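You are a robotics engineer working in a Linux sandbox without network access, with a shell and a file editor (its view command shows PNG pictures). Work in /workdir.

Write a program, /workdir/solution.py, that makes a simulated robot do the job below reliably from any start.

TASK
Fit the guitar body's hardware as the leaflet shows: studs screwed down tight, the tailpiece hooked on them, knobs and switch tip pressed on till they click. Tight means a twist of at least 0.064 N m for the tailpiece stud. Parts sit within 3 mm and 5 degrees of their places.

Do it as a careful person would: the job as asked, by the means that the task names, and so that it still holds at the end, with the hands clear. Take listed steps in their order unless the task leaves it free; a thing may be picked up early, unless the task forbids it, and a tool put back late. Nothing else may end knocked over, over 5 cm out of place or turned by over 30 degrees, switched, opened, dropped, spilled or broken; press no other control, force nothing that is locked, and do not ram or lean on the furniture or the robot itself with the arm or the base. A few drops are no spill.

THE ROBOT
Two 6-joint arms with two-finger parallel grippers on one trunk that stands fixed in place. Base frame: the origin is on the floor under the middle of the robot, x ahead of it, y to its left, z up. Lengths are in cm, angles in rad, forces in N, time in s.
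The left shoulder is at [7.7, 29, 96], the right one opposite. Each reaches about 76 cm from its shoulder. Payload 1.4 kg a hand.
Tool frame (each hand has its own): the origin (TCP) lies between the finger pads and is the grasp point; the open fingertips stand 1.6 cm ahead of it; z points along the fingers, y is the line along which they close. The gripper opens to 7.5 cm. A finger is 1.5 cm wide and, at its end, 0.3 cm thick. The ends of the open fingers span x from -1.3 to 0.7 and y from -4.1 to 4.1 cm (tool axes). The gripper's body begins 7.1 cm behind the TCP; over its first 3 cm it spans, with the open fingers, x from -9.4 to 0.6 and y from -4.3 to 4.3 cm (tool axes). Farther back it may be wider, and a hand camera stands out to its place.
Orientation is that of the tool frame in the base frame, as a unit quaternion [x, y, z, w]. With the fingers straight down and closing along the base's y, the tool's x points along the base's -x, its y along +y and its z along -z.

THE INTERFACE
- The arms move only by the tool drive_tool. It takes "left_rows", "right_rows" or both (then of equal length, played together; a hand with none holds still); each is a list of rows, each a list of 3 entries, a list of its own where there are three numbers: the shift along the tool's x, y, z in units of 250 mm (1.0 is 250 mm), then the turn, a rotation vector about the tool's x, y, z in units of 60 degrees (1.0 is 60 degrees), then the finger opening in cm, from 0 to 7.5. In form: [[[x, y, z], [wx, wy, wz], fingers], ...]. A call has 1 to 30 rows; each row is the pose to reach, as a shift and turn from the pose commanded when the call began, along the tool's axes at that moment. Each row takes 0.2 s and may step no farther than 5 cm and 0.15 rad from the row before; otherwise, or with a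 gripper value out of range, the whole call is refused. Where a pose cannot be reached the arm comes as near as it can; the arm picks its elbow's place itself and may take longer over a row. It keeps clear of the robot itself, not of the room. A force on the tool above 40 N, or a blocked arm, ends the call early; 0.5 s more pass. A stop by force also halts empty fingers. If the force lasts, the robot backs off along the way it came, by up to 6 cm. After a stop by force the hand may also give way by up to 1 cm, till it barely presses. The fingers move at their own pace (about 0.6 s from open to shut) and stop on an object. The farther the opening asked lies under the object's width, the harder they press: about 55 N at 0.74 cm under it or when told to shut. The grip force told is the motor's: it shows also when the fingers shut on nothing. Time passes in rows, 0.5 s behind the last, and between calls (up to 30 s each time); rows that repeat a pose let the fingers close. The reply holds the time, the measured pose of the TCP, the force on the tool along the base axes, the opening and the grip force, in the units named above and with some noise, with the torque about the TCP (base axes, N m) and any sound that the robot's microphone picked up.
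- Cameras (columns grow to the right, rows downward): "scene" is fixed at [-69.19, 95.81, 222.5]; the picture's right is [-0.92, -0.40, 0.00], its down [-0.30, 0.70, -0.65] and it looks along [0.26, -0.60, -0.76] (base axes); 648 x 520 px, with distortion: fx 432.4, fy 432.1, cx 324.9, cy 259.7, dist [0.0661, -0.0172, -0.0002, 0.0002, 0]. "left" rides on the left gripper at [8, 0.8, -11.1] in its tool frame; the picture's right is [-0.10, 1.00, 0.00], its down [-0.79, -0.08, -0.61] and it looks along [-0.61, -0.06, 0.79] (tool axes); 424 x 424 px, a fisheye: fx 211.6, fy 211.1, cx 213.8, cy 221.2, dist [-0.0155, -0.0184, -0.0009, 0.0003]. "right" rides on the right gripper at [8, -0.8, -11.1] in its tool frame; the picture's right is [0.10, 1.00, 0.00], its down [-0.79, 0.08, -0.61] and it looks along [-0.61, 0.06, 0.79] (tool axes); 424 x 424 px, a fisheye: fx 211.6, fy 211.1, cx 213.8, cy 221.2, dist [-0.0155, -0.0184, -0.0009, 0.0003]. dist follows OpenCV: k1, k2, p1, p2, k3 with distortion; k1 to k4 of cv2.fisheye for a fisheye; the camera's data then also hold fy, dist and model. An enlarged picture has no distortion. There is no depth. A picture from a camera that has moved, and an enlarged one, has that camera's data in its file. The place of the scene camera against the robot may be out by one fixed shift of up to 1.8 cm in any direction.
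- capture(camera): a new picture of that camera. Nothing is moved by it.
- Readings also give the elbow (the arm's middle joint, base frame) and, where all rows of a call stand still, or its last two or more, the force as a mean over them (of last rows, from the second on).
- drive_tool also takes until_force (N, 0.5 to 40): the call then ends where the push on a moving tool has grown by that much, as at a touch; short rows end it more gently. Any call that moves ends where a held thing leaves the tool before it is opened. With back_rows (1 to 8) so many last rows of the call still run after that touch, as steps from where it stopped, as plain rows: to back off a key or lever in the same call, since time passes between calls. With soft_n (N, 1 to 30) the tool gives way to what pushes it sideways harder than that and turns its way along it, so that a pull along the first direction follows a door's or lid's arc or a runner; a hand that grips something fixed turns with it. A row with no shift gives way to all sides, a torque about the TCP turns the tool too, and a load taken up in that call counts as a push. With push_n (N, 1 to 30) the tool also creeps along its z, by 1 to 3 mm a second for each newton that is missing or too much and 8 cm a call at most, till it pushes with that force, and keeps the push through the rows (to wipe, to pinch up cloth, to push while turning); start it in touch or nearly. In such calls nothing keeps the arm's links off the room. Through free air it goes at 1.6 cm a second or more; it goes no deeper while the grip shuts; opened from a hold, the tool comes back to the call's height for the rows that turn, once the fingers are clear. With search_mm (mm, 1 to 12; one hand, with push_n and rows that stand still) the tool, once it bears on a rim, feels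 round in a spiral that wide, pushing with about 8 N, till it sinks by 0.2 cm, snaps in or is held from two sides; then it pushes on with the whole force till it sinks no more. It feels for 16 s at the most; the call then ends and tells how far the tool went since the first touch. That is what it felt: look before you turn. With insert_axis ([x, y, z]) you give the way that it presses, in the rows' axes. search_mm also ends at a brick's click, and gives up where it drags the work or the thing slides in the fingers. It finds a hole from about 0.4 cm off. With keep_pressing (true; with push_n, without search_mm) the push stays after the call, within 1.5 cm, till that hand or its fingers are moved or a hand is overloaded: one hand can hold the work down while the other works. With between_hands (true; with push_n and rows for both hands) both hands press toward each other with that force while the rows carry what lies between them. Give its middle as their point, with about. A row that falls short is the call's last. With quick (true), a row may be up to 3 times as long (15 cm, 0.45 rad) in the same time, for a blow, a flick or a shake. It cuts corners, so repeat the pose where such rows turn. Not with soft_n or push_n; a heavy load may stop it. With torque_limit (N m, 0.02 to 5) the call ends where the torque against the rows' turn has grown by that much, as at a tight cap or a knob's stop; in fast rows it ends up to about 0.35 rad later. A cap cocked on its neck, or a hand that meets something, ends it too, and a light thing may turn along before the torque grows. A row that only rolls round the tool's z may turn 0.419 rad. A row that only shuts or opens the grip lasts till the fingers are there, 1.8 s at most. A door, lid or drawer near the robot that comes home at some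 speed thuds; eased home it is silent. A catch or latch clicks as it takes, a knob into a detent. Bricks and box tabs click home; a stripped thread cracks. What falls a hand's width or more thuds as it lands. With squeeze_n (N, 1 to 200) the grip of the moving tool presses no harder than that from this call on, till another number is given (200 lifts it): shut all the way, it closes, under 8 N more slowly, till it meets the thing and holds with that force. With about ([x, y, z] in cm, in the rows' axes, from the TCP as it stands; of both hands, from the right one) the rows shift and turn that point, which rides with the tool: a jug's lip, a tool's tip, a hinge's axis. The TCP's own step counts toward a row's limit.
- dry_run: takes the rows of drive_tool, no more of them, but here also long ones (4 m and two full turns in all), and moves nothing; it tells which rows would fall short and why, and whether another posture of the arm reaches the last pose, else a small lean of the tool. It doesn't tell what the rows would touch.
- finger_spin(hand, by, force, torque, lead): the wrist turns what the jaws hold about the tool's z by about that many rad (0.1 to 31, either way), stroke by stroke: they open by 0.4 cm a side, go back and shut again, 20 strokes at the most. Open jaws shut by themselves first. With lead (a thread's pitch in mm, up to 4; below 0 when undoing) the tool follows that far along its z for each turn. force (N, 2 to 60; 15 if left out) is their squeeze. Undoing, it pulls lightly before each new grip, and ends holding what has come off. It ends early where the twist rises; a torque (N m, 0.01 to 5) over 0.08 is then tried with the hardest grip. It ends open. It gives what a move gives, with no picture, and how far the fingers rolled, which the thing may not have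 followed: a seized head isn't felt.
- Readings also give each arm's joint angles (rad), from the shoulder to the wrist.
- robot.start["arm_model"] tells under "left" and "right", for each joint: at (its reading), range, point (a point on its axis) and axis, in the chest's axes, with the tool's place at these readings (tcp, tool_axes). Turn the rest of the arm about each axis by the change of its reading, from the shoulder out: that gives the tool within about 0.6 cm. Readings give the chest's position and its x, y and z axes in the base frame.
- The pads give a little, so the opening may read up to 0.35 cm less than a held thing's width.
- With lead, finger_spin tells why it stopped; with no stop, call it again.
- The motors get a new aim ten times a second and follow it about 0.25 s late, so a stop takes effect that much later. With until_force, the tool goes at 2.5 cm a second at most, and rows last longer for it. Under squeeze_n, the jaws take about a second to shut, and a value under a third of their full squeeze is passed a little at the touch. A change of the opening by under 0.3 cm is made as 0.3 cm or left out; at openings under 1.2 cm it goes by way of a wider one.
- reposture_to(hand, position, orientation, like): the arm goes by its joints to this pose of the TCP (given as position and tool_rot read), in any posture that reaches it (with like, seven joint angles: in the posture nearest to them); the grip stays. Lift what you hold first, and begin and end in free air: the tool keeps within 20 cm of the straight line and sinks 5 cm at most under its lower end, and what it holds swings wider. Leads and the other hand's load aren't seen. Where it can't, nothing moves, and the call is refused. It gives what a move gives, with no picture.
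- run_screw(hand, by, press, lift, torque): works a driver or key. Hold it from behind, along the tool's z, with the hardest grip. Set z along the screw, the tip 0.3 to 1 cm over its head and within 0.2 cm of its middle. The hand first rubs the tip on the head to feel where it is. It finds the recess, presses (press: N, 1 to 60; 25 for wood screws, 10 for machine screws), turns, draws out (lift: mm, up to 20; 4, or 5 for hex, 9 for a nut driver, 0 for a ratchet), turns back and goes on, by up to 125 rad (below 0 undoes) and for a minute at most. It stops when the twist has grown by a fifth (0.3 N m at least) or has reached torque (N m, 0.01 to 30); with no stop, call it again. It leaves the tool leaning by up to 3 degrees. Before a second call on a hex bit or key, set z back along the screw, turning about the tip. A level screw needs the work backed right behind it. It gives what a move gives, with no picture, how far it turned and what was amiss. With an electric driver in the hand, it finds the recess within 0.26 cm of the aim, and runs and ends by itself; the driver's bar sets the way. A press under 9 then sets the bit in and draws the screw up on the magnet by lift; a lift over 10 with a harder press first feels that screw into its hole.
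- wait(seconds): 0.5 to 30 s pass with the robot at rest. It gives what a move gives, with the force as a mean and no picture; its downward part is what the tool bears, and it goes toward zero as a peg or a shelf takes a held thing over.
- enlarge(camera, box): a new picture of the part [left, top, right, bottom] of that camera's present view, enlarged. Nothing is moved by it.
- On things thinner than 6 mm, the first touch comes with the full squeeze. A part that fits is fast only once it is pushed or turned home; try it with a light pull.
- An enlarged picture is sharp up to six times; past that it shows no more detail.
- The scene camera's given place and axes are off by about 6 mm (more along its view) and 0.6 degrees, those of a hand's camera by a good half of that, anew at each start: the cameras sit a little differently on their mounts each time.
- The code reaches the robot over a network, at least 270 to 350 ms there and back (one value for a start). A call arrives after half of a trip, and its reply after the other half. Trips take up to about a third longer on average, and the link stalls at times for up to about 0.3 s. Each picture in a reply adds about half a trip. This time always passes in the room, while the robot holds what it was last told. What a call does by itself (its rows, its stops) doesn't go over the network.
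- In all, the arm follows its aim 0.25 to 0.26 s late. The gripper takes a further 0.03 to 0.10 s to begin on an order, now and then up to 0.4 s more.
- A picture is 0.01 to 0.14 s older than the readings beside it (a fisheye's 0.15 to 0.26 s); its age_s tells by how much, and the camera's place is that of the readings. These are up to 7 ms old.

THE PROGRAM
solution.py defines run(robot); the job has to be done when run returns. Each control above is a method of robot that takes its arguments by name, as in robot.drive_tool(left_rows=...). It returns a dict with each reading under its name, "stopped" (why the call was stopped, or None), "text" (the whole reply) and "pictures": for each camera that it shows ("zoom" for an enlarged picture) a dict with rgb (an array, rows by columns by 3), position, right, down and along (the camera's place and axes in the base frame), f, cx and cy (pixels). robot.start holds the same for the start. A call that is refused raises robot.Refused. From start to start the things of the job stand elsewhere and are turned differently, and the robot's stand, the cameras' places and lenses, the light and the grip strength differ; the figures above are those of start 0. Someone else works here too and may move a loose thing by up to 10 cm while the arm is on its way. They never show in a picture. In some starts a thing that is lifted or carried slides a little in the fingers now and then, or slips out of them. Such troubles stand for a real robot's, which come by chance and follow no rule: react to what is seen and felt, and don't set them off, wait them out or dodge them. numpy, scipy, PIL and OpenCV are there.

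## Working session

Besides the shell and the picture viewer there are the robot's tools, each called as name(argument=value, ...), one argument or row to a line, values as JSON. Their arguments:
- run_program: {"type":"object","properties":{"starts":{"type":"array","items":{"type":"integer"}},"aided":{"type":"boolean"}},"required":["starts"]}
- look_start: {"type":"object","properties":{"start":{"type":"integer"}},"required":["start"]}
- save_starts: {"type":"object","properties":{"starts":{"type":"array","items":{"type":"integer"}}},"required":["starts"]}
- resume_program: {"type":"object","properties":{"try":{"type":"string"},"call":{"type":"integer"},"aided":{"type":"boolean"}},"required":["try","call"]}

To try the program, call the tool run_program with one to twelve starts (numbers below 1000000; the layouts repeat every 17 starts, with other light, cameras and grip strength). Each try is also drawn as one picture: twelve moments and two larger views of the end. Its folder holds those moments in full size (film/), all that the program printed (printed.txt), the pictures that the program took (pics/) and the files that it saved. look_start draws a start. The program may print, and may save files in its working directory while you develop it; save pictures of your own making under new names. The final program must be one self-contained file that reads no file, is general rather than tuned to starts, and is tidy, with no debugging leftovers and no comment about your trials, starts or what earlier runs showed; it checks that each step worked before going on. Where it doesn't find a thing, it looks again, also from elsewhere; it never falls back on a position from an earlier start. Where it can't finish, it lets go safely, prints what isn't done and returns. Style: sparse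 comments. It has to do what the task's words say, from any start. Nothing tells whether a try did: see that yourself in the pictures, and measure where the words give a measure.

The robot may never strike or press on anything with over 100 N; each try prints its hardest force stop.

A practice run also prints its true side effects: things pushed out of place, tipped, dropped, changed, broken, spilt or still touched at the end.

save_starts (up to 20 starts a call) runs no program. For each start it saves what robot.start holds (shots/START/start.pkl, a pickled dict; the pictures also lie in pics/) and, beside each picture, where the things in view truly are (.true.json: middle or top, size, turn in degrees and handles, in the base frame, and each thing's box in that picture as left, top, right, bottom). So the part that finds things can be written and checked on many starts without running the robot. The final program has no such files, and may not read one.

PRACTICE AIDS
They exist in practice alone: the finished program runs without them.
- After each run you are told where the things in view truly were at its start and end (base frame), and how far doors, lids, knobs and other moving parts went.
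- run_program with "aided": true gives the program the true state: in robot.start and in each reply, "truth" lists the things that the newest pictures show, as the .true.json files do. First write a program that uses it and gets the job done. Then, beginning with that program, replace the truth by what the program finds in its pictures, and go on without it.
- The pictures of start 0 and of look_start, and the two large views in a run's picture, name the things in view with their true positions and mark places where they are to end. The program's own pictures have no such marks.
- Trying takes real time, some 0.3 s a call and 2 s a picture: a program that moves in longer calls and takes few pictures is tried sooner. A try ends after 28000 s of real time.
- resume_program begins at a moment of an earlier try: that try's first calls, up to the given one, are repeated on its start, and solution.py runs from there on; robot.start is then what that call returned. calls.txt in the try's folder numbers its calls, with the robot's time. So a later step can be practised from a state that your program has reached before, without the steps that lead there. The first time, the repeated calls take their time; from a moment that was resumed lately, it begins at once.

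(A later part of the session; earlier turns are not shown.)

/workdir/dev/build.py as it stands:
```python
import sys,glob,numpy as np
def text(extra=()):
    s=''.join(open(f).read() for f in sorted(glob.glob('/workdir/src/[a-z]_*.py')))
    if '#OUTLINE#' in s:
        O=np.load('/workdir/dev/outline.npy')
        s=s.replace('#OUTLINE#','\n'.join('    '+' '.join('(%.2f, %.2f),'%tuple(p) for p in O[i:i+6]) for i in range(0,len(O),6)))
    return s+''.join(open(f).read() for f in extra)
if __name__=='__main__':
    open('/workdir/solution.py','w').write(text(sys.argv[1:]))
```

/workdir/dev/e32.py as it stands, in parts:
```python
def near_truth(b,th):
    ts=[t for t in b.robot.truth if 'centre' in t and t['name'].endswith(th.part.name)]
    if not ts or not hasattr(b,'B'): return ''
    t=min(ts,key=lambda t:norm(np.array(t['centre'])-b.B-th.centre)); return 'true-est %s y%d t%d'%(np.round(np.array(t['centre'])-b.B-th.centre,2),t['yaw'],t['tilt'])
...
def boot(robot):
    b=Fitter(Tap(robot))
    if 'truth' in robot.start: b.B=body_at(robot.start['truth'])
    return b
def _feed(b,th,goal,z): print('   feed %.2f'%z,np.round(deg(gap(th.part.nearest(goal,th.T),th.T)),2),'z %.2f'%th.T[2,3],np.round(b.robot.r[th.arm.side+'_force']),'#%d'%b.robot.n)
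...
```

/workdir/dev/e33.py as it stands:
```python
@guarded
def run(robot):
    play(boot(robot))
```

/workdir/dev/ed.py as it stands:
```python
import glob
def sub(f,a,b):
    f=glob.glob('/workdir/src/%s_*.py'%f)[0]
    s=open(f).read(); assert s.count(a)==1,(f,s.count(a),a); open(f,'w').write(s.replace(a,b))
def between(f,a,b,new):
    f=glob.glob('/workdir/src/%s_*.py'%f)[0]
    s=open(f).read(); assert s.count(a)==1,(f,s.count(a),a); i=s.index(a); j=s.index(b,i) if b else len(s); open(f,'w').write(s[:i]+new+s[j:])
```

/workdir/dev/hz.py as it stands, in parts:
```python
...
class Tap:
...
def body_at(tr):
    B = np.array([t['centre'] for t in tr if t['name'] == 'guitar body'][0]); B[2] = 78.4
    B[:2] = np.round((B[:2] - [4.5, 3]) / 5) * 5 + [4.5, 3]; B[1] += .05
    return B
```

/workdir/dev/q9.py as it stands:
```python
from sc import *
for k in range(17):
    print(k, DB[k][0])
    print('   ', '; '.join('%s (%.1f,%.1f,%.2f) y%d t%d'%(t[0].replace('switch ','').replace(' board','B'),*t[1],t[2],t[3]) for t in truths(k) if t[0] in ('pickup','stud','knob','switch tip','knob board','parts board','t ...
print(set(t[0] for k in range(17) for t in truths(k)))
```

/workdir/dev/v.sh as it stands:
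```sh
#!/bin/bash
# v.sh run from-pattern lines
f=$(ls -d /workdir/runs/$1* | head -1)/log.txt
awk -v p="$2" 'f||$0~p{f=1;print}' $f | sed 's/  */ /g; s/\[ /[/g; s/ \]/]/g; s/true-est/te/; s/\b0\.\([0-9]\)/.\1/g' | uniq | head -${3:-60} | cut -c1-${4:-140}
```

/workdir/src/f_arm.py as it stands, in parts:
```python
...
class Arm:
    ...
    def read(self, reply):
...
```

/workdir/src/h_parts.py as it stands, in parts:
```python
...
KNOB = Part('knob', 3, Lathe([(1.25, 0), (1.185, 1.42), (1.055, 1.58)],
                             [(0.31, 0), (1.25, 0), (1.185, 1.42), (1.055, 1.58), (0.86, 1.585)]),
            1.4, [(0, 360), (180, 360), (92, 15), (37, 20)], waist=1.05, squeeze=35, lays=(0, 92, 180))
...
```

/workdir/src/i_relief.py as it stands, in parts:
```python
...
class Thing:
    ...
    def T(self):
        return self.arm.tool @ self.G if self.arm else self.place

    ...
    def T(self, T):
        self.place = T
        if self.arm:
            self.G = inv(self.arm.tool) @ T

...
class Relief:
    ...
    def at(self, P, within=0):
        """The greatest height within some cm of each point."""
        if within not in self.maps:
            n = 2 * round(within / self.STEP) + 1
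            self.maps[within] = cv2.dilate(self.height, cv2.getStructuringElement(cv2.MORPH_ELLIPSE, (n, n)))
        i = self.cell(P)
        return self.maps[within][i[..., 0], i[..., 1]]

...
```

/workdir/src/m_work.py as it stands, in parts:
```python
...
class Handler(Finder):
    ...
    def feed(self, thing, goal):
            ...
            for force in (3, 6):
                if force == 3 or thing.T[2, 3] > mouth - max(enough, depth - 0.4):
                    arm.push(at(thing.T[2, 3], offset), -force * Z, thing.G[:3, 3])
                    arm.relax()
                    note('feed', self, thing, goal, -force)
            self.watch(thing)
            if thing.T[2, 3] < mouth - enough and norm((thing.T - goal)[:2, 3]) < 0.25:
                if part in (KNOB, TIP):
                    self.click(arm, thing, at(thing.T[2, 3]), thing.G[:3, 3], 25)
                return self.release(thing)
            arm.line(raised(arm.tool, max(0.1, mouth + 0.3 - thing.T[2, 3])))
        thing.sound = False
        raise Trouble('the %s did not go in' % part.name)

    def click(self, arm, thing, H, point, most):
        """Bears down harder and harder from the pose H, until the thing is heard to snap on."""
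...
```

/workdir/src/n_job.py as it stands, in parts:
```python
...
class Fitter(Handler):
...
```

```bash
cd /workdir/dev; cat > /tmp/p.py <<'EOF'
from ed import *
sub('m',"self.click(arm, thing, at(thing.T[2, 3]), thing.G[:3, 3], 25)","self.click(arm, thing, at(thing.T[2, 3]), thing.G[:3, 3], 31 if part is KNOB else 25)")
s=open('e32.py').read()
s=s.replace("""    if 'truth' in robot.start: b.B=body_at(robot.start['truth'])
""","")
s=s.replace("""def near_truth(b,th):
""","""def near_truth(b,th):
    if not hasattr(b,'B') and any(t['name']=='guitar body' for t in b.robot.truth): b.B=body_at(b.robot.truth)
""")
s=s.replace("""    b=Fitter(Tap(robot))
""","""    b=Fitter(Tap(robot)); tr=robot.start.get('truth',[])
    if any(t['name']=='guitar body' for t in tr): b.B=body_at(tr)
""")
open('e32.py','w').write(s)
EOF
PYTHONPATH=. python3 /tmp/p.py; cd ..; python3 dev/build.py dev/hz.py dev/e32.py dev/e33.py; cd dev; python3 q9.py | cut -c1-600
```

```text
0 [49.5   3.05 78.4 ]
    pickup (9.4,-30.6,-3.30) y-95 t0; pickup (11.9,-36.4,-3.30) y89 t0; tailpiece (9.1,27.4,-1.40) y-89 t0; bridge (9.1,32.8,-1.50) y-89 t0; stud (-15.0,26.3,-3.80) y113 t90; knob (-4.1,-29.2,-2.60) y41 t0; knob (-10.0,-35.6,-2.60) y-110 t0; knobB (-10.1,-29.4,-3.60) y-99 t0; partsB (2.6,30.2,-3.30) y-89 t0; stud (-2.1,21.1,-3.80) y54 t90; knob (24.7,-27.2,-3.60) y-144 t0; tip (-8.8,-29.6,-3.00) y64 t85
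1 [34.5  -1.95 78.4 ]
    pickup (28.6,-22.7,-3.30) y21 t0; pickup (16.2,-25.2,-3.30) y137 t0; tailpiece (7.0,26.1,-1.40) y-90 t0; bridge (7.0,31.4,-1.50) y-90 t0; stud (-7.7,36.4,-3.80) y-17 t90; knob (-14.4,-27.8,-2.60) y-39 t0; knob (-4.5,-34.2,-3.00) y64 t40; knob (6.6,-26.7,-3.60) y-173 t0; partsB (0.5,28.9,-3.30) y-90 t0; knobB (-11.1,-27.4,-3.60) y-89 t0; stud (20.3,20.2,-3.80) y78 t90; tip (5.9,-20.9,-4.00) y96 t85
2 [39.5  -1.95 78.4 ]
    pickup (5.2,-26.8,-3.30) y-94 t0; pickup (8.5,-33.2,-3.30) y-94 t0; tailpiece (7.0,26.1,-1.40) y-90 t0; bridge (7.0,31.4,-1.50) y-90 t0; stud (-16.7,24.1,-3.80) y99 t90; stud (23.6,35.4,-3.80) y63 t90; knob (-17.9,-35.1,-3.60) y-108 t0; knob (-18.0,-26.2,-3.60) y9 t0; knob (-2.2,-43.8,-3.60) y35 t0; knobB (-8.0,-29.6,-3.60) y-90 t0; partsB (0.5,28.9,-3.30) y-90 t0; tip (16.8,-23.9,-4.00) y-161 t85
3 [34.5   3.05 78.4 ]
    pickup (4.0,-24.6,-3.30) y-47 t0; pickup (5.7,-32.4,-3.30) y94 t0; tailpiece (3.9,25.6,-1.40) y-87 t0; bridge (3.6,30.8,-1.50) y-87 t0; stud (15.4,25.4,-3.80) y-12 t90; knob (15.1,-39.4,-3.60) y-123 t0; knob (15.7,-32.5,-3.60) y76 t0; knob (17.2,-22.2,-3.60) y104 t0; tip (2.1,-37.2,-4.00) y-30 t85; partsB (-2.8,27.9,-3.30) y-87 t0; knobB (-8.0,-29.6,-3.60) y-90 t0; stud (17.9,13.2,-3.80) y-98 t90
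4 [39.5  13.05 78.4 ]
    pickup (9.5,-25.2,-3.30) y-64 t0; pickup (4.3,-36.7,-3.30) y-70 t0; tailpiece (4.1,27.7,-1.40) y-89 t0; bridge (4.1,33.0,-1.50) y-89 t0; knob (13.8,-39.2,-3.60) y36 t0; knob (1.3,-26.0,-3.60) y20 t0; knob (-11.5,-33.8,-2.60) y164 t0; tip (-9.6,-22.0,-4.00) y-101 t85; knobB (-10.4,-31.7,-3.60) y-104 t0; partsB (-2.4,30.4,-3.30) y-89 t0; stud (21.3,24.2,-3.80) y-43 t90; stud (8.2,21.2,-3.80) y124 t90
5 [39.5   8.05 78.4 ]
    pickup (8.1,-33.2,-3.30) y29 t0; pickup (17.9,-36.4,-3.30) y-42 t0; tailpiece (7.7,24.9,-1.40) y-90 t0; bridge (7.7,30.2,-1.50) y-90 t0; stud (-10.1,37.5,-3.80) y0 t90; knob (-12.7,-36.5,-3.10) y-173 t33; knob (3.6,-23.2,-3.60) y59 t0; knob (-4.4,-41.8,-3.60) y88 t0; tip (-11.5,-41.8,-4.00) y-87 t85; knobB (-9.1,-28.9,-3.60) y-84 t0; partsB (1.2,27.7,-3.30) y-90 t0; stud (21.7,20.4,-3.80) y-89 t90
6 [44.5  13.05 78.4 ]
    pickup (16.1,-23.8,-3.30) y-96 t0; pickup (4.2,-26.1,-3.30) y44 t0; tailpiece (9.3,26.3,-1.40) y-90 t0; bridge (9.3,31.7,-1.50) y-90 t0; stud (-15.7,31.7,-3.80) y27 t90; knob (12.6,-34.0,-3.60) y-115 t0; knob (-18.2,-26.4,-3.60) y-99 t0; knob (-13.7,-40.7,-3.60) y-28 t0; partsB (2.8,29.2,-3.30) y-90 t0; knobB (-8.0,-29.6,-3.60) y-90 t0; stud (18.2,14.4,-3.80) y57 t90; tip (-2.3,-46.0,-4.00) y-1 t85
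7 [49.5   3.05 78.4 ]
    pickup (4.2,-23.2,-3.30) y-81 t0; pickup (14.5,-28.8,-3.30) y-36 t0; tailpiece (7.0,26.1,-1.40) y-90 t0; bridge (7.0,31.4,-1.50) y-90 t0; stud (-18.0,32.6,-3.80) y-41 t90; stud (-17.0,23.3,-3.80) y38 t90; knob (-7.4,-39.8,-2.60) y175 t0; knob (-16.9,-29.6,-2.60) y-108 t0; knob (8.1,-38.4,-3.60) y18 t0; tip (-14.1,-19.9,-3.80) y-149 t82; knobB (-12.1,-33.2,-3.60) y-99 t0; partsB (0.5,28.9,-3.30) y-90 t0
8 [34.5  -6.95 78.4 ]
    pickup (11.4,-23.1,-3.30) y-84 t0; pickup (15.5,-34.5,-3.30) y-29 t0; tailpiece (10.6,24.9,-1.40) y-90 t0; bridge (10.6,30.2,-1.50) y-90 t0; stud (-13.4,27.1,-3.80) y104 t90; stud (11.9,37.1,-3.80) y26 t90; knob (-4.4,-34.8,-2.60) y125 t0; knob (-8.9,-40.8,-3.60) y162 t0; knob (2.0,-32.9,-3.60) y-110 t0; tip (-11.6,-38.0,-4.00) y82 t85; knobB (-10.8,-30.7,-3.60) y-83 t0; partsB (4.1,27.8,-3.30) y-90 t0
9 [49.5   8.05 78.4 ]
    pickup (24.2,-26.2,-3.30) y108 t0; pickup (4.2,-27.7,-3.30) y35 t0; tailpiece (7.0,26.1,-1.40) y-90 t0; bridge (7.0,31.4,-1.50) y-90 t0; stud (17.3,28.7,-3.80) y111 t90; stud (-17.9,26.1,-3.80) y-104 t90; knob (-6.6,-26.4,-2.60) y88 t0; knob (18.7,-34.0,-3.60) y-36 t0; knob (-10.5,-28.4,-2.60) y28 t0; knobB (-10.7,-29.6,-3.60) y-62 t0; partsB (0.5,28.9,-3.30) y-90 t0; tip (1.8,-38.5,-4.00) y127 t85
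10 [39.5  13.05 78.4 ]
    pickup (10.6,-25.1,-3.30) y-92 t0; pickup (-8.4,-40.7,-3.30) y-101 t0; tailpiece (6.8,24.6,-1.40) y-90 t0; bridge (6.8,29.8,-1.50) y-90 t0; stud (-16.9,27.1,-3.80) y81 t90; stud (19.7,24.3,-3.80) y-149 t90; knob (18.8,-31.1,-3.60) y60 t0; knob (12.6,-32.9,-3.60) y102 t0; knob (-3.5,-30.4,-2.60) y-18 t0; tip (-16.4,-31.2,-4.00) y131 t85; partsB (0.3,27.4,-3.30) y-90 t0; knobB (-2.3,-29.1,-3.60) y-86 t0
11 [34.5   8.05 78.4 ]
    pickup (21.0,-25.8,-3.30) y6 t0; pickup (3.2,-32.2,-3.30) y-178 t0; tailpiece (7.0,26.1,-1.40) y-90 t0; bridge (7.0,31.4,-1.50) y-90 t0; stud (16.2,26.7,-3.80) y44 t90; stud (-16.7,23.1,-3.80) y106 t90; knob (-10.1,-22.4,-2.60) y-116 t0; knob (15.3,-24.1,-3.60) y-32 t0; knob (10.6,-35.2,-3.60) y-1 t0; tip (-10.0,-36.8,-4.00) y-142 t85; knobB (-8.1,-27.2,-3.60) y-91 t0; partsB (0.5,28.9,-3.30) y-90 t0
12 [49.5   3.05 78.4 ]
    pickup (16.0,-28.6,-3.30) y90 t0; pickup (5.3,-33.1,-3.30) y-91 t0; tailpiece (7.0,26.1,-1.40) y-90 t0; bridge (7.0,31.4,-1.50) y-90 t0; stud (-16.1,27.2,-3.80) y-94 t90; knob (2.6,-26.9,-3.60) y74 t0; knob (-17.6,-28.4,-3.20) y104 t91; knob (-11.0,-37.3,-3.60) y-47 t0; knobB (-10.0,-27.7,-3.60) y-86 t0; partsB (0.5,28.9,-3.30) y-90 t0; stud (-0.1,37.6,-3.80) y-159 t90; tip (24.6,-35.5,-4.00) y43 t85
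13 [34.5  13.05 78.4 ]
    pickup (18.1,-10.5,-3.30) y179 t0; pickup (13.1,-27.6,-3.30) y106 t0; tailpiece (6.2,25.2,-1.40) y-88 t0; bridge (6.0,30.4,-1.50) y-88 t0; stud (-13.2,37.3,-3.80) y-8 t90; knob (1.2,-36.8,-2.60) y49 t0; knob (-15.6,-31.9,-3.60) y164 t180; knob (17.7,-38.4,-3.60) y-4 t0; tip (-10.1,-39.8,-4.00) y-166 t85; knobB (-5.0,-31.4,-3.60) y-82 t0; partsB (-0.4,27.7,-3.30) y-88 t0; stud (18.1,19.9,-3.80) y51 t90
14 [44.5  -1.95 78.4 ]
    pickup (9.5,-38.8,-3.30) y111 t0; pickup (8.2,-29.9,-3.30) y-56 t0; tailpiece (7.0,26.1,-1.40) y-90 t0; bridge (7.0,31.4,-1.50) y-90 t0; stud (-18.1,34.0,-3.80) y119 t90; stud (-1.0,21.4,-3.80) y142 t90; knob (-12.0,-40.4,-3.60) y25 t0; knob (-9.3,-29.2,-2.60) y-93 t0; knob (17.8,-27.2,-3.60) y-158 t0; tip (-16.5,-31.4,-4.00) y-116 t85; knobB (-6.3,-28.2,-3.60) y-79 t0; partsB (0.5,28.9,-3.30) y-90 t0
15 [44.5  13.05 78.4 ]
    pickup (9.2,-25.1,-3.30) y-55 t0; pickup (21.5,-26.5,-3.30) y-34 t0; tailpiece (7.0,26.1,-1.40) y-90 t0; bridge (7.0,31.4,-1.50) y-90 t0; stud (-17.5,26.8,-3.80) y-24 t90; stud (-3.6,21.2,-3.80) y144 t90; knob (-3.1,-24.1,-2.60) y-73 t0; knob (-1.3,-40.4,-3.60) y136 t0; knob (1.4,-34.0,-3.60) y-176 t0; knobB (-8.0,-29.6,-3.60) y-90 t0; partsB (0.5,28.9,-3.30) y-90 t0; tip (8.4,-35.5,-4.00) y149 t85
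16 [39.5   3.05 78.4 ]
    pickup (8.8,-27.9,-3.30) y-83 t0; pickup (11.1,-36.4,-3.30) y39 t0; tailpiece (6.3,24.9,-1.40) y-89 t0; bridge (6.1,30.3,-1.50) y-89 t0; stud (6.6,37.5,-3.80) y38 t90; stud (-18.5,15.4,-3.80) y176 t90; knob (19.4,-26.9,-3.60) y-48 t0; knob (-8.0,-26.8,-3.00) y-41 t34; knob (1.4,-38.2,-3.60) y59 t0; knobB (-10.4,-33.6,-3.60) y-119 t0; partsB (-0.3,27.6,-3.30) y-89 t0; tip (3.3,-25.9,-4.00) y102 t85
{'knob board', 'parts board', 'switch tip', 'leaflet', 'pedalboard', 'bass ukulele neck', 'tailpiece', 'orange patch plug', 'machine head', 'bridge', 'guitar body', 'knob', 'pickup', 'stud', 'purple power plug'}
```

run_program(
  starts=[64],
  aided=true,
)

```text
start 64: the program ran to its end; ended at 3522 s after 2031 calls; force stops 0; side effects: none; picture: runs/046_start64/film.png
truly, at the start (base frame, cm): soapbar pickup middle [52.6, 2.6, 75.1], turned 179.0 degrees; soapbar pickup middle [47.6, -14.6, 75.1], turned 106.0 degrees; tailpiece middle [40.7, 38.2, 77.0], turned -88.0 degrees; bridge middle [40.5, 43.5, 76.9], turned -88.0 degrees; tailpiece stud middle [21.3, 50.4, 74.6], turned -8.0 degrees; control knob middle [35.7, -23.6, 75.8], turned 49.0 degrees; control knob middle [18.9, -18.8, 74.8], turned 164.0 degrees; control knob middle [52.2, -25.3, 74.8], turned -4.0 degrees; switch tip middle [24.4, -26.7, 74.4], turned -166.0 degrees; bass ukulele neck middle [24.0, -54.5, 75.4], turned -90.0 degrees; parts board middle [34.1, 40.8, 75.1], turned -88.0 degrees; purple power plug middle [33.5, 63.5, 74.6], turned -90.0 degrees; knob board middle [29.5, -18.4, 74.8], turned -82.0 degrees; purple power lead middle [23.7, 67.5, 74.3]; purple power plug middle [33.5, 71.5, 74.6], turned -90.0 degrees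; orange patch plug middle [33.6, 78.5, 74.7], turned -90.0 degrees
truly, at the end (base frame, cm): soapbar pickup middle [34.4, 12.5, 78.3], turned -90.0 degrees; soapbar pickup middle [34.4, 3.8, 78.3], turned 90.0 degrees; tailpiece middle [34.3, 21.9, 79.1], turned -89.0 degrees; bridge middle [34.4, 17.1, 79.7], turned -90.0 degrees; tailpiece stud middle [30.3, 21.7, 78.6], turned 18.0 degrees; tailpiece stud middle [38.5, 21.8, 78.6], turned 25.0 degrees; control knob middle [23.2, 20.3, 79.5], turned 68.0 degrees; control knob middle [25.2, 15.1, 79.5], turned -97.0 degrees; control knob middle [37.9, 27.0, 79.2], turned -153.0 degrees; switch tip middle [24.4, -26.7, 74.4], turned -166.0 degrees; bass ukulele neck middle [24.0, -54.5, 75.4], turned -90.0 degrees; parts board middle [34.1, 40.8, 75.1], turned -88.0 degrees; purple power plug middle [33.5, 63.5, 74.6], turned -90.0 degrees; knob board middle [29.5, -18.4, 74.8], turned -82.0 degrees; guitar body middle [34.4, 12.9, 77.3], turned -90.0 degrees; machine head middle [37.2, -82.4, 76.5], turned -85.0 degrees
Trying again: the stud is not under the hand
Trying again: the left arm was held up (stopped in row 5 (left hand): the held thing left the tool; the comman
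   #791 right hand out of reach, approached as far as the arm can: row 2 (row 2: the arm would meet the robot'
   #794 right hand out of reach, approached as far as the arm can: row 1 (row 1: the arm would meet the robot'
Trying again: the right arm fell short
Trying again: the knob is gone
Trying again: the knob did not go in
Trying again: the knob did not go in
Trying again: the knob did not go in
Trying again: the knob did not go in
Trying again: the knob did not go in
Trying again: the knob did not go in
HOPELESS too many troubles
undone ['knob', 'knob', 'switch tip'] real 3664
```

```bash
cd /workdir; grep -n "^==\|checkpoint\|Trying" runs/046_start64/log.txt | cut -c1-150; dev/v.sh 046 "seat 2" 60 150
```

```text
28:checkpoint s0 call 93 t 188.0
29:== seat 0 pickup real 175
46:checkpoint s1 call 145 t 279.7
47:== seat 1 pickup real 259
71:checkpoint s2 call 219 t 411.7
72:== seat 2 stud real 377
77:Trying again: the stud is not under the hand
103:checkpoint s3 call 358 t 712.0
104:== seat 3 stud real 653
128:checkpoint s4 call 488 t 994.3
129:== seat 4 tailpiece real 865
144:checkpoint s5 call 530 t 1062.1
145:== seat 5 bridge real 916
151:Trying again: the left arm was held up (stopped in row 5 (left hand): the held thing left the tool; the commanded pose is now the measured one)
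170:checkpoint s6 call 620 t 1199.5
171:== seat 6 knob real 1038
210:checkpoint s7 call 741 t 1419.0
211:== seat 7 knob real 1223
229:Trying again: the right arm fell short
233:Trying again: the knob is gone
290:Trying again: the knob did not go in
337:Trying again: the knob did not go in
382:Trying again: the knob did not go in
428:Trying again: the knob did not go in
475:Trying again: the knob did not go in
521:Trying again: the knob did not go in
== seat 2 stud real 377
 locate stud .58 [-13.19 37.59 -3.77] ax h172 t90.4 te [-.01 -.24 -.03] y-8 t90 #222
 pick l 4.2 y-7 t-36 r0 o3.1 s
 sight l .40 n=86 [-.09 -.11 .11 -.31 -.18 -.32]
 hover .15 shown 1.00 [-.03 .37 -.07 -.02 .27 11.2]
Trying again: the stud is not under the hand
 locate stud .72 [-13.17 37.58 -3.77] ax h172 t92.3 te [-.03 -.23 -.03] y-8 t90 #229
 pick l 5.6 y-7 t6 r0 o3.1 s
 sight l .47 n=67 [.12 .12 -.07 .11 -.03 .24]
 hover .71 shown 1.00 [.05 .11 .06 .3 2.09 -.92]
 down [-.02 -.02 .01 -.14 .51 -.22]
 regard .66 w1.19 [.01 -.01 -.02 0. -.19 -.04] te [-.12 -.25 -.09] y-141 t91 #242
 regard .66 w1.19 [0. .01 0. .04 -.05 -.15] te [.01 -.07 .03] y-154 t90 #245
 lay [-0. 10.54 .61] ax h119 t90.4 y-60 t8 r0
 locate stud .67 [-.12 10.46 .64] ax h119 t90.1 te [.02 -.11 .06] y-150 t90 #252
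 pick l 1.5 y-60 t-51 r0 o3.1 s
 hover .64 shown 1.00 [-0. -.01 -.01 2.7 1.46 -1.05]
 down [-0. .02 .03 .24 -.36 -.36]
 regard .72 w1.19 [-.01 .01 .03 -.06 -.08 -.05] te [0. -.06 -.06] y-153 t90 #265
 regard .42 w1.19 [.04 .01 .03 -.01 .09 -.01] te [.05 -.03 -.04] y25 t3 #268
 regard .46 w1.19 [-.01 .01 0. -.03 .09 -.02] te [.03 -.07 -.02] y25 t2 #275
 feed .02 [.03 -.03 .28 -.45 .21 -0.] z .10 [-5. -0. 2.] #281
 feed -.08 [-.07 -.02 .11 -.62 .09 0.] z -.07 [-5. 0. 2.] #282
 feed -.18 [-.02 -.02 .11 -.52 .19 -0.] z -.07 [0. 2. 3.] #283
 feed -3.00 [.02 .04 .17 -.54 .09 -0.] z -.01 [2. 2. -1.] #285
 feed -6.00 [.01 .03 .17 -.52 .14 0.] z -.01 [0. 2. 1.] #287
 regard .42 w1.15 [.01 -.01 .01 -.01 .2 -.01] te [.03 -.06 -.1] y24 t0 #289
 inspect .79 [0. -.01 .81 .13 -.35 0.] te [-.01 -.06 -.1] y24 t0 #295 t546
19/.04 17/.07 17/.07 14/.08 19/.03 17/.07 19/.10 16/.08 19/.06 16/.05 14/.04 26/.18 #349 stopped in row 11 (left hand): the held thing left the tool; 
0/-.04 #353 stopped in row 10 (left hand): the held thing left the tool; the commanded pose is now the measured one
0/-.13 inspect .70 [.03 -.03 -.02 -1.13 -1.1 -.02] te [-.02 -.07 .03] y24 t0 #358 t712
checkpoint s3 call 358 t 712.0
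== seat 3 stud real 653
 locate stud .86 [18.14 19.99 -3.75] ax h-129 t90.5 te [-.04 .06 -.05] y51 t90 #362
 pick l 4.7 y50 t-14 r0 o3.1 s
 hover .48 shown 1.00 [-.01 .09 .02 -1.09 .95 -1.72]
 down [.15 .01 .15 .21 -.37 .16]
 regard .63 w1.19 [-.11 -.01 -.05 .04 -1.36 .18] te [-.08 -.11 -.12] y-3 t90 #378
 regard .55 w1.19 [0. .01 0. -.04 .02 -.17] te [.08 -.19 -.15] y-136 t90 #381
 lay [-3.74 14.07 .72] ax h120 t89.5 y-59 t-13 r0
 locate stud .66 [-4.03 13.81 .64] ax h120 t90.0 te [.03 -.06 .06] y-150 t90 #390
 pick l 1.6 y-59 t-51 r0 o3.1 s
 hover .69 shown 1.00 [.01 -.01 .04 1.63 .9 -1.37]
 down [-.02 .06 .02 .06 .15 -.4]
 regard .66 w1.19 [0. -.02 -0. -.01 .91 -.01] te [-.03 -.07 .02] y-150 t90 #402
 regard .72 w1.15 [.04 .03 .03 -.03 -.05 -.02] te [.04 -.08 -.07] y17 t1 #405
 regard .62 w1.15 [-0. 0. -0. 0. -.07 0.] te [0. -.08 -.06] y17 t1 #408
 feed .02 [-.01 -.01 .24 .11 -.27 -0.] z .06 [0. 1. 1.] #417
 feed -.08 [-.02 -.01 .21 .1 -.2 -0.] z .03 [-1. -0. 2.] #418
 feed -.18 [-.04 .06 .06 .17 -.26 0.] z -.12 [-2. 1. 4.] #420
 feed -3.00 [-0. .06 .15 .28 -.33 0.] z -.03 [2. 2. 0.] #422
 regard .64 w1.15 [-.01 .01 -.01 -.08 -.02 -.06] te [.01 -.13 -.14] y17 t0 #424
 inspect .79 [0. .01 .79 .18 -.26 -0.] te [.01 -.08 -.08] y17 t0 #430 t840
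18/.04 13/.06 14/.07 23/.05 18/.10 20/.09 20/.04 21/.05 21/.04 16/.05 20/.03 #479 stopped in row 14 (left hand): the held thing left the tool; the com
0/.00 #483 stopped in row 11 (left hand): the held thing left the tool; the commanded pose is now the measured one
0/-.06 inspect .72 [.02 -.02 -.01 -.84 -.77 -.03] te [.01 -.07 .02] y17 t0 #488 t994
checkpoint s4 call 488 t 994.3
== seat 4 tailpiece real 865
 locate tailpiece .65 [6.18 25.21 -1.43] ax h1 t1.3 te [.02 -.06 .03] y-88 t0 #492
 pick l .6 y1 t-12 r0 o3.5 s
```

View /workdir/runs/046_start64/film.png

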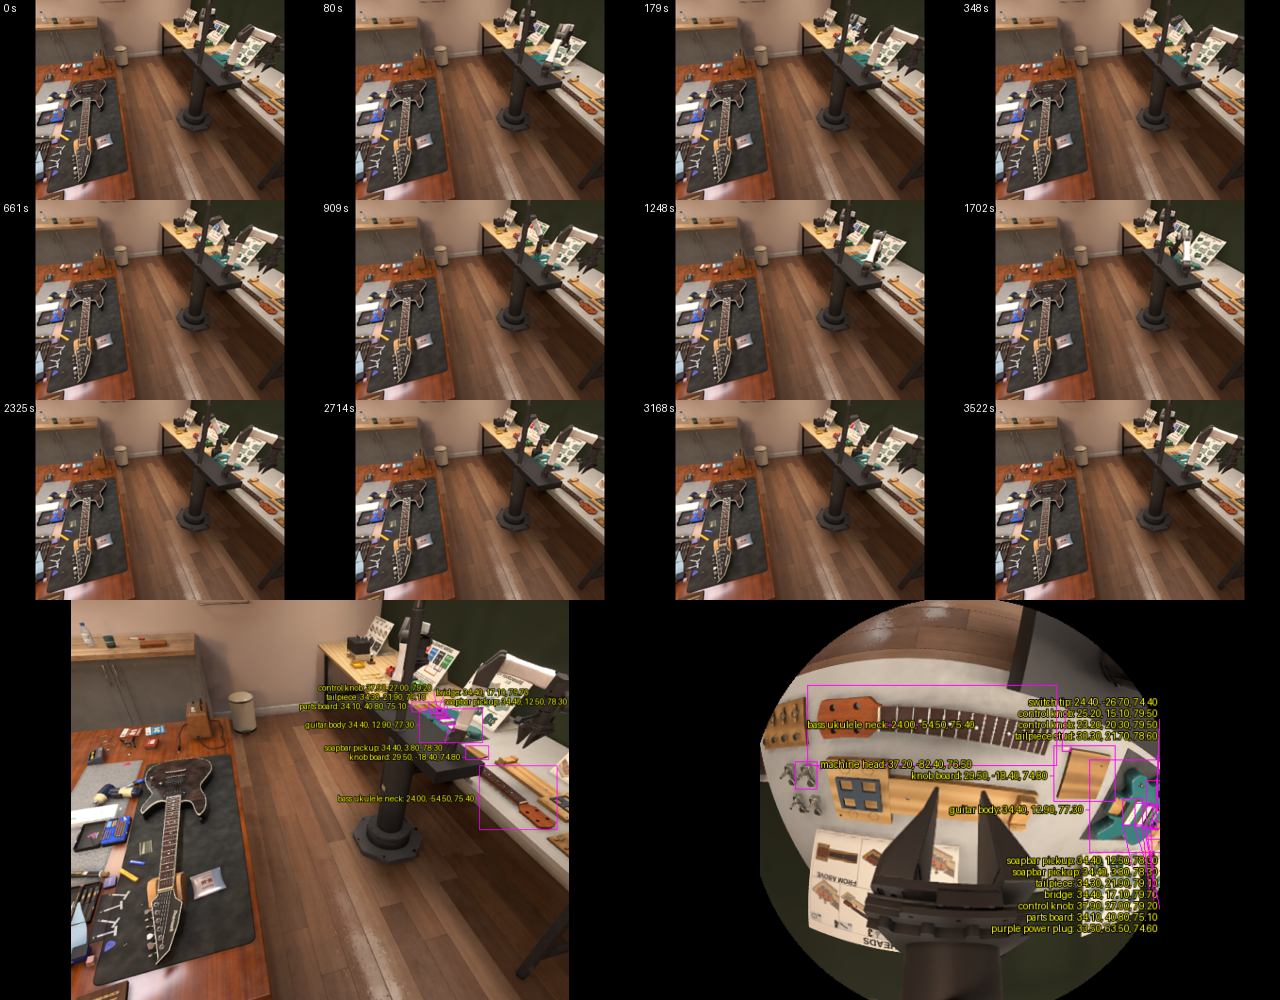

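```bash
cd /workdir; dev/v.sh 046 "seat 5" 150 150
```

```text
== seat 5 bridge real 916
 locate bridge .75 [6.11 30.51 -1.59] ax h1 t2.2 te [-.11 -.06 .09] y-88 t0 #533
 pick l .4 y1 t-8 r0 o3.2 s
 hover .55 shown 1.00 [.01 .05 .06 -.94 -.13 .04]
 down [.06 .02 -.03 .17 -.36 .19]
 #545 stopped in row 5 (left hand): the held thing left the tool; the commanded pose is now the measured one
Trying again: the left arm was held up (stopped in row 5 (left hand): the held thing left the tool; the commanded pose is now the measured one)
 lead bridge .61 [6.2 30.2 -1.5]
 lead stud .30 [8.4 30.3 -1.8]
 lead stud .53 [9.1 29.9 -2.3]
 locate bridge .77 [6.23 30.13 -1.58] ax h179 t1.8 te [-.13 .02 .08] y-90 t0 #569
 pick l .5 y0 t-15 r0 o3.2 s
 hover .51 shown 1.00 [-.11 .07 .2 3.53 .71 -.3]
 down [.04 .02 .04 -.03 -.24 .42]
 regard .59 w1.29 [0. .03 -.06 -2.21 .36 .23] te [0. -.02 -.13] y-89 t4 #583
 regard .55 w1.29 [-0. -0. -0. .81 .15 -.32] te [.16 -.14 -.17] y-90 t2 #586
 regard .54 w1.29 [.01 -0. -0. .33 -.03 .06] te [.13 -.09 -.23] y-90 t2 #591
 feed 1.54 [-.08 .03 .78 -.09 .19 -.07] z 1.52 [1. -0. 2.] #602
 feed 1.34 [-.05 .06 .54 -.05 .31 .02] z 1.28 [0. -0. 0.] #605
 feed 1.14 [-.08 0. .4 -.06 .42 -.09] z 1.14 [0. 1. 1.] #606
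 feed .94 [-.05 .08 .24 .08 .56 .05] z .98 [-1. 1. 0.] #609
 feed .74 [-.04 .04 .12 .01 .58 .02] z .86 [-1. 2. 5.] #612
 feed -3.00 [-.05 .05 .21 .15 .48 -.06] z .95 [0. -0. 1.] #614
 regard .59 w1.29 [-.01 0. 0. -.32 -.19 .27] te [.08 -.09 -.19] y-90 t1 #616
 inspect .63 [-.02 .01 .13 .72 -.09 -.17] te [.02 -.07 -.11] y-90 t0 #620 t1199
checkpoint s6 call 620 t 1199.5
== seat 6 knob real 1038
 locate knob .84 [-15.64 -31.8 -3.61] ax h-36 t177.7 te [.04 -.05 .01] y164 t180 #624
 pick r 9.1 y-5 t33 r0 o4.3 s
 hover .82 shown 1.00 [.02 -.01 0. .26 -.07 .08]
 down [.05 .03 .02 .19 .14 .42]
 regard .83 w2.34 [.01 0. -0. -.01 .01 -0.] te [.02 -.05 .01] y164 t179 #634
 regard .81 w2.34 [-0. 0. -0. -0. 0. -0.] te [.04 -.08 -.05] y172 t94 #638
 lay [7.12 -7.09 1.38] ax h57 t92.5 y57 t-52 r0
 locate knob .64 [7.1 -7.36 1.38] ax h57 t92.3 te [-0. .01 -.18] y159 t92 #647
 pick l 2.8 y57 t42 r0 o4.3 s
 hover .59 shown 1.00 [-.03 .02 -.03 -1.35 .85 -.01]
 down [.26 -.07 .24 -.76 -.39 .85]
 regard .38 w2.24 [.12 .03 .07 -.9 3.06 1.17] te [.04 .02 -.33] y160 t92 #663
 regard .54 w2.24 [.07 .16 .1 -1.57 1.82 .87] te [.14 -.07 -.29] y160 t92 #663
 regard .57 w2.24 [.01 -.02 -0. 0. .27 -.01] te [-.11 -.27 .04] y-94 t3 #667
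 regard .56 w2.24 [0. -0. 0. -.02 -.07 .04] te [-.1 -.24 0.] y-94 t3 #674
 feed 1.33 [.02 -.06 .77 -.17 .48 0.] z 1.40 [-1. 1. 3.] #680
 feed 1.10 [.03 -.05 .67 -.43 -.13 0.] z 1.30 [-4. 2. 6.] #683
 feed -3.00 [.08 -.07 .81 -.45 -.21 0.] z 1.44 [2. 1. 0.] #685
 feed -6.00 [.1 -.07 .81 -.45 -.23 -0.] z 1.44 [3. 1. 1.] #687
 regard .58 w2.24 [-.01 -.01 -0. -.04 .03 .05] te [-.09 -.2 -.02] y-94 t3 #689
 regard .62 w2.24 [-0. .01 0. -.11 -.01 .15] te [-.16 -.22 -.03] y-95 t3 #694
 feed 1.33 [-.07 -.08 .78 -.34 .14 0.] z 1.41 [-1. 1. 3.] #701
 feed 1.10 [-.05 -.18 .7 -.7 0. -0.] z 1.33 [-3. 1. 6.] #704
 feed -3.00 [-.01 -.08 .84 -.72 .06 -0.] z 1.47 [2. -1. -0.] #706
 feed -6.00 [-.03 -.15 .82 -.69 .08 -0.] z 1.45 [1. 1. 1.] #708
 regard .66 w2.24 [-.01 -.01 -.01 -.02 .01 .03] te [-.14 -.28 -.04] y-95 t3 #710
 regard .55 w2.24 [.03 .02 -0. -.17 1.62 .08] te [-.11 -.25 -.02] y-95 t2 #715
 feed 1.33 [.05 .11 .69 .01 .02 0.] z 1.32 [-1. -1. 0.] #721
 feed 1.10 [.11 .08 .57 -.27 -.37 -0.] z 1.20 [-2. 1. 3.] #724
 feed .86 [.16 .02 .48 -.54 -.26 0.] z 1.11 [-2. 2. 6.] #727
 feed -3.00 [.12 .16 .48 -.05 -.32 0.] z 1.11 [1. 0. -0.] #729
 feed -6.00 [.12 .14 .13 .38 -.86 -0.] z .76 [1. 0. -1.] #731
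 regard .63 w2.24 [-0. -0. -0. -.04 .02 .06] te [-.09 -.2 -0.] y-96 t3 #733
 press 7 [.1 .26 -.52] [-1. -1. 8.] 
 press 13 [.17 .3 -.73] [-2. 0. 16.] 
 #736 heard: snap
 press 19 [.22 .39 -.87] [-1. 1. 21.] snap
 inspect .68 [.01 -.01 .04 -.57 -.06 .01] te [.02 -.05 -.04] y-97 t0 #741 t1419
checkpoint s7 call 741 t 1419.0
== seat 7 knob real 1223
 locate knob .64 [1.24 -36.55 -2.71] ax h177 t0.4 te [-.04 -.1 .11] y49 t0 #746
 pick r .9 y44 t-26 r0 o4.3 s
 hover .76 shown 1.00 [.11 .03 .1 .35 .33 .08]
 down [.02 .03 -.02 -.16 .05 -.12]
 regard .73 w2.27 [-.01 0. -.01 .01 -.25 -.01] te [-.07 -.13 .02] y50 t1 #757
 regard .74 w2.27 [-0. 0. -0. .01 -.1 .01] te [.03 -.15 .03] y110 t1 #760
 regard .80 w2.27 [-0. -.01 -0. .3 -.03 -.15] te [.07 -.24 -.02] y110 t0 #765
 feed 1.33 [-.01 0. .64 .37 .4 -0.] z 1.27 [-1. -4. 0.] #776
 feed 1.10 [-.01 .06 .56 .57 .42 0.] z 1.19 [-2. -4. 1.] #779
 feed .86 [-.08 .06 .29 .43 .29 -0.] z .92 [-2. -4. 1.] #782
 feed .63 [-.03 .05 .03 .49 .18 0.] z .66 [-4. -9. -0.] #784
 feed -3.00 [-.27 .14 -.03 .45 .23 -0.] z .60 [1. 3. 0.] #786
 regard .78 w2.27 [0. 0. -0. -.02 -.07 .01] te [.08 -.26 -0.] y114 t0 #788
 press 7 [-.09 -.04 -.29] [-1. -2. 5.] 
 press 13 [-.17 -.04 -.39] [1. 4. 11.] 
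 #791 right hand out of reach, approached as far as the arm can: row 2 (row 2: the arm would meet the robot's body; short by .5 cm and .017 rad)
 #794 right hand out of reach, approached as far as the arm can: row 1 (row 1: the arm would meet the robot's body; short by .4 cm and .017 rad)
Trying again: the right arm fell short
 locate knob .34 [-11.14 7.38 .79] ax h-8 t176.6 te [-.06 -.13 .41] y97 t0 #800
 locate knob .18 [-11.3 7.52 .9] ax h160 t4.7 te [.1 -.27 .3] y97 t0 #803
 locate knob .23 [-11.32 7.31 .82] ax h-125 t11.0 te [.12 -.06 .38] y97 t0 #806
Trying again: the knob is gone
 locate knob .78 [17.75 -38.16 -3.6] ax h-151 t0.3 te [-.05 -.19 0.] y-4 t0 #810
 pick r 1.1 y29 t-26 r0 o4.3 s
 hover .73 shown 1.00 [.09 -.03 .02 .02 -.03 -0.]
 down [-.04 -.02 .02 -.01 .14 -.17]
 regard .77 w2.24 [-.01 0. -.02 .15 .09 -.07] te [-.16 -.09 -.01] y-4 t1 #822
 sight r .41 n=115 [.08 -.16 -.02 .27 .12 -.28]
 regard .75 w2.24 [0. -.01 -0. .18 -.06 -.09] te [.1 -.25 -.01] y71 t0 #825
 sight r .38 n=91 [-.01 -.03 -.01 .07 -.03 .01]
 regard .77 w2.24 [-0. -0. -0. .11 .03 -.05] te [.1 -.24 -.02] y71 t0 #832
 feed 1.33 [.07 .17 1.35 .32 -.29 0.] z 1.98 [-2. -4. 6.] #843
 feed -3.00 [.15 .19 1.52 .44 -.38 -0.] z 2.15 [-1. -2. 1.] #845
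 feed -6.00 [.15 .19 1.51 .44 -.39 0.] z 2.14 [-1. -1. 1.] #847
 sight r .38 n=100 [.09 -.07 -.08 -.12 .3 -.05]
 regard .76 w2.24 [0. -0. -0. .02 .09 -.01] te [.04 -.3 -.12] y71 t0 #849
 sight r .36 n=88 [.02 -.03 .04 -.01 -.12 -.07]
 regard .78 w2.24 [0. -0. -0. .02 .08 -.01] te [.07 -.24 -.03] y72 t0 #857
 feed 1.33 [.02 .44 1.37 .92 -.07 -0.] z 2.00 [0. 2. 8.] #868
 feed -3.00 [-.06 .56 1.6 1.21 -.02 0.] z 2.23 [-1. -2. -0.] #870
 feed -6.00 [-.05 .53 1.6 1.1 -.09 -0.] z 2.23 [-1. -2. -0.] #872
 sight r .38 n=102 [-.08 -.03 .02 .05 .43 .07]
 regard .79 w2.24 [.01 0. -.01 -0. .71 .01] te [.07 -.39 -.1] y72 t0 #874
 sight r .31 n=87 [.16 -.05 -.01 .12 -.1 -.22]
 regard .79 w2.24 [0. 0. -0. -.03 .18 .02] te [-.03 -.27 -.01] y72 t1 #882
 feed 1.33 [.16 .32 1.38 1.75 -.6 0.] z 2.01 [0. 1. 8.] #893
 feed -3.00 [.05 .29 1.57 1.41 -.43 0.] z 2.20 [-0. -1. 1.] #895
 feed -6.00 [.02 .27 1.56 1.3 -.43 -0.] z 2.19 [-1. -2. 1.] #897
 sight r .37 n=88 [.05 -.01 -.02 .14 .18 .07]
 regard .76 w2.24 [0. 0. -.01 -.04 .41 .02] te [.05 -.3 -.1] y74 t0 #899
 sight r .30 n=85 [.11 -.08 -.03 .08 .04 -.24]
 regard .77 w2.24 [0. 0. -0. 0. -.01 -0.] te [.02 -.23 .06] y74 t1 #907
 feed 1.33 [-.04 .13 1.39 .52 .29 0.] z 2.02 [-2. -4. 6.] #918
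 feed -3.00 [-.17 .23 1.56 .68 .28 -0.] z 2.19 [-0. -2. 0.] #920
 feed -6.00 [-.14 .2 1.54 .6 .2 0.] z 2.17 [-0. -1. 1.] #922
 sight r .32 n=94 [-.07 -.02 -.05 .13 .36 -.13]
 regard .77 w2.24 [0. 0. -0. .01 .14 0.] te [.17 -.36 -.07] y76 t0 #924
 sight r .33 n=83 [.12 -.04 -.02 .11 -.08 -.1]
 regard .77 w2.24 [0. 0. -0. -.01 -.02 .01] te [-.04 -.19 .08] y79 t0 #932
 feed 1.33 [.14 .18 1.38 .64 -.55 0.] z 2.01 [-5. -8. 4.] #943
 feed -3.00 [-.02 .29 1.57 .82 -.49 -0.] z 2.20 [-0. 1. -0.] #945
 feed -6.00 [-.03 .27 1.57 .78 -.47 0.] z 2.20 [0. 1. 0.] #947
 sight r .32 n=93 [.05 -.04 0. .03 .33 -.08]
 regard .76 w2.24 [0. -0. -0. .03 .12 -.01] te [.07 -.32 -.1] y80 t0 #949
 sight r .32 n=80 [-.01 -0. -.02 .16 -.12 .14]
 regard .77 w2.24 [0. -0. -0. .06 .02 -.03] te [.08 -.25 -.03] y82 t0 #957
 feed 1.33 [-.08 .43 1.39 .46 -.69 0.] z 2.02 [-1. -7. 5.] #968
 feed -3.00 [-.01 .43 1.54 .59 -.55 0.] z 2.17 [0. -1. 1.] #970
 feed -6.00 [-.14 .42 1.54 .5 -.5 -0.] z 2.17 [0. -1. 0.] #972
 sight r .35 n=104 [-.09 -.08 -.05 .05 .5 -.13]
 regard .79 w2.24 [-0. 0. -0. -.04 .11 .02] te [.18 -.19 -.07] y82 t1 #974
 sight r .30 n=78 [.07 .03 -.03 .07 -.26 .03]
 regard .77 w2.24 [0. 0. -0. -.05 .09 .04] te [-.1 -.15 .05] y81 t1 #982
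 feed 1.33 [.15 .32 1.4 1.83 -.21 0.] z 2.03 [1. 2. 8.] #993
 feed -3.00 [-.05 .4 1.61 1.87 -.21 -0.] z 2.24 [1. 2. 2.] #995
 feed -6.00 [-.06 .19 1.59 1.38 -.23 0.] z 2.22 [0. 1. 1.] #997
 sight r .32 n=77 [-.05 .08 .06 .13 .13 .14]
 regard .78 w2.24 [.01 0. -.01 -.08 .53 .05] te [.2 -.34 -.11] y79 t0 #999
Trying again: the knob did not go in
 sight r .30 n=88 [-.04 -.01 -.1 .03 .42 -.04]
 regard .80 w2.24 [-0. -0. -0. 0. -.02 0.] te [.14 -.27 -.04] y79 t0 #1003
 regard .72 w2.24 [-.01 -.01 0. .27 -.93 -.17] te [.02 -.14 -.08] y46 t1 #1006
 lay [-7.02 -3.38 .77] ax h56 t0.2 y80 t-27 r0
```

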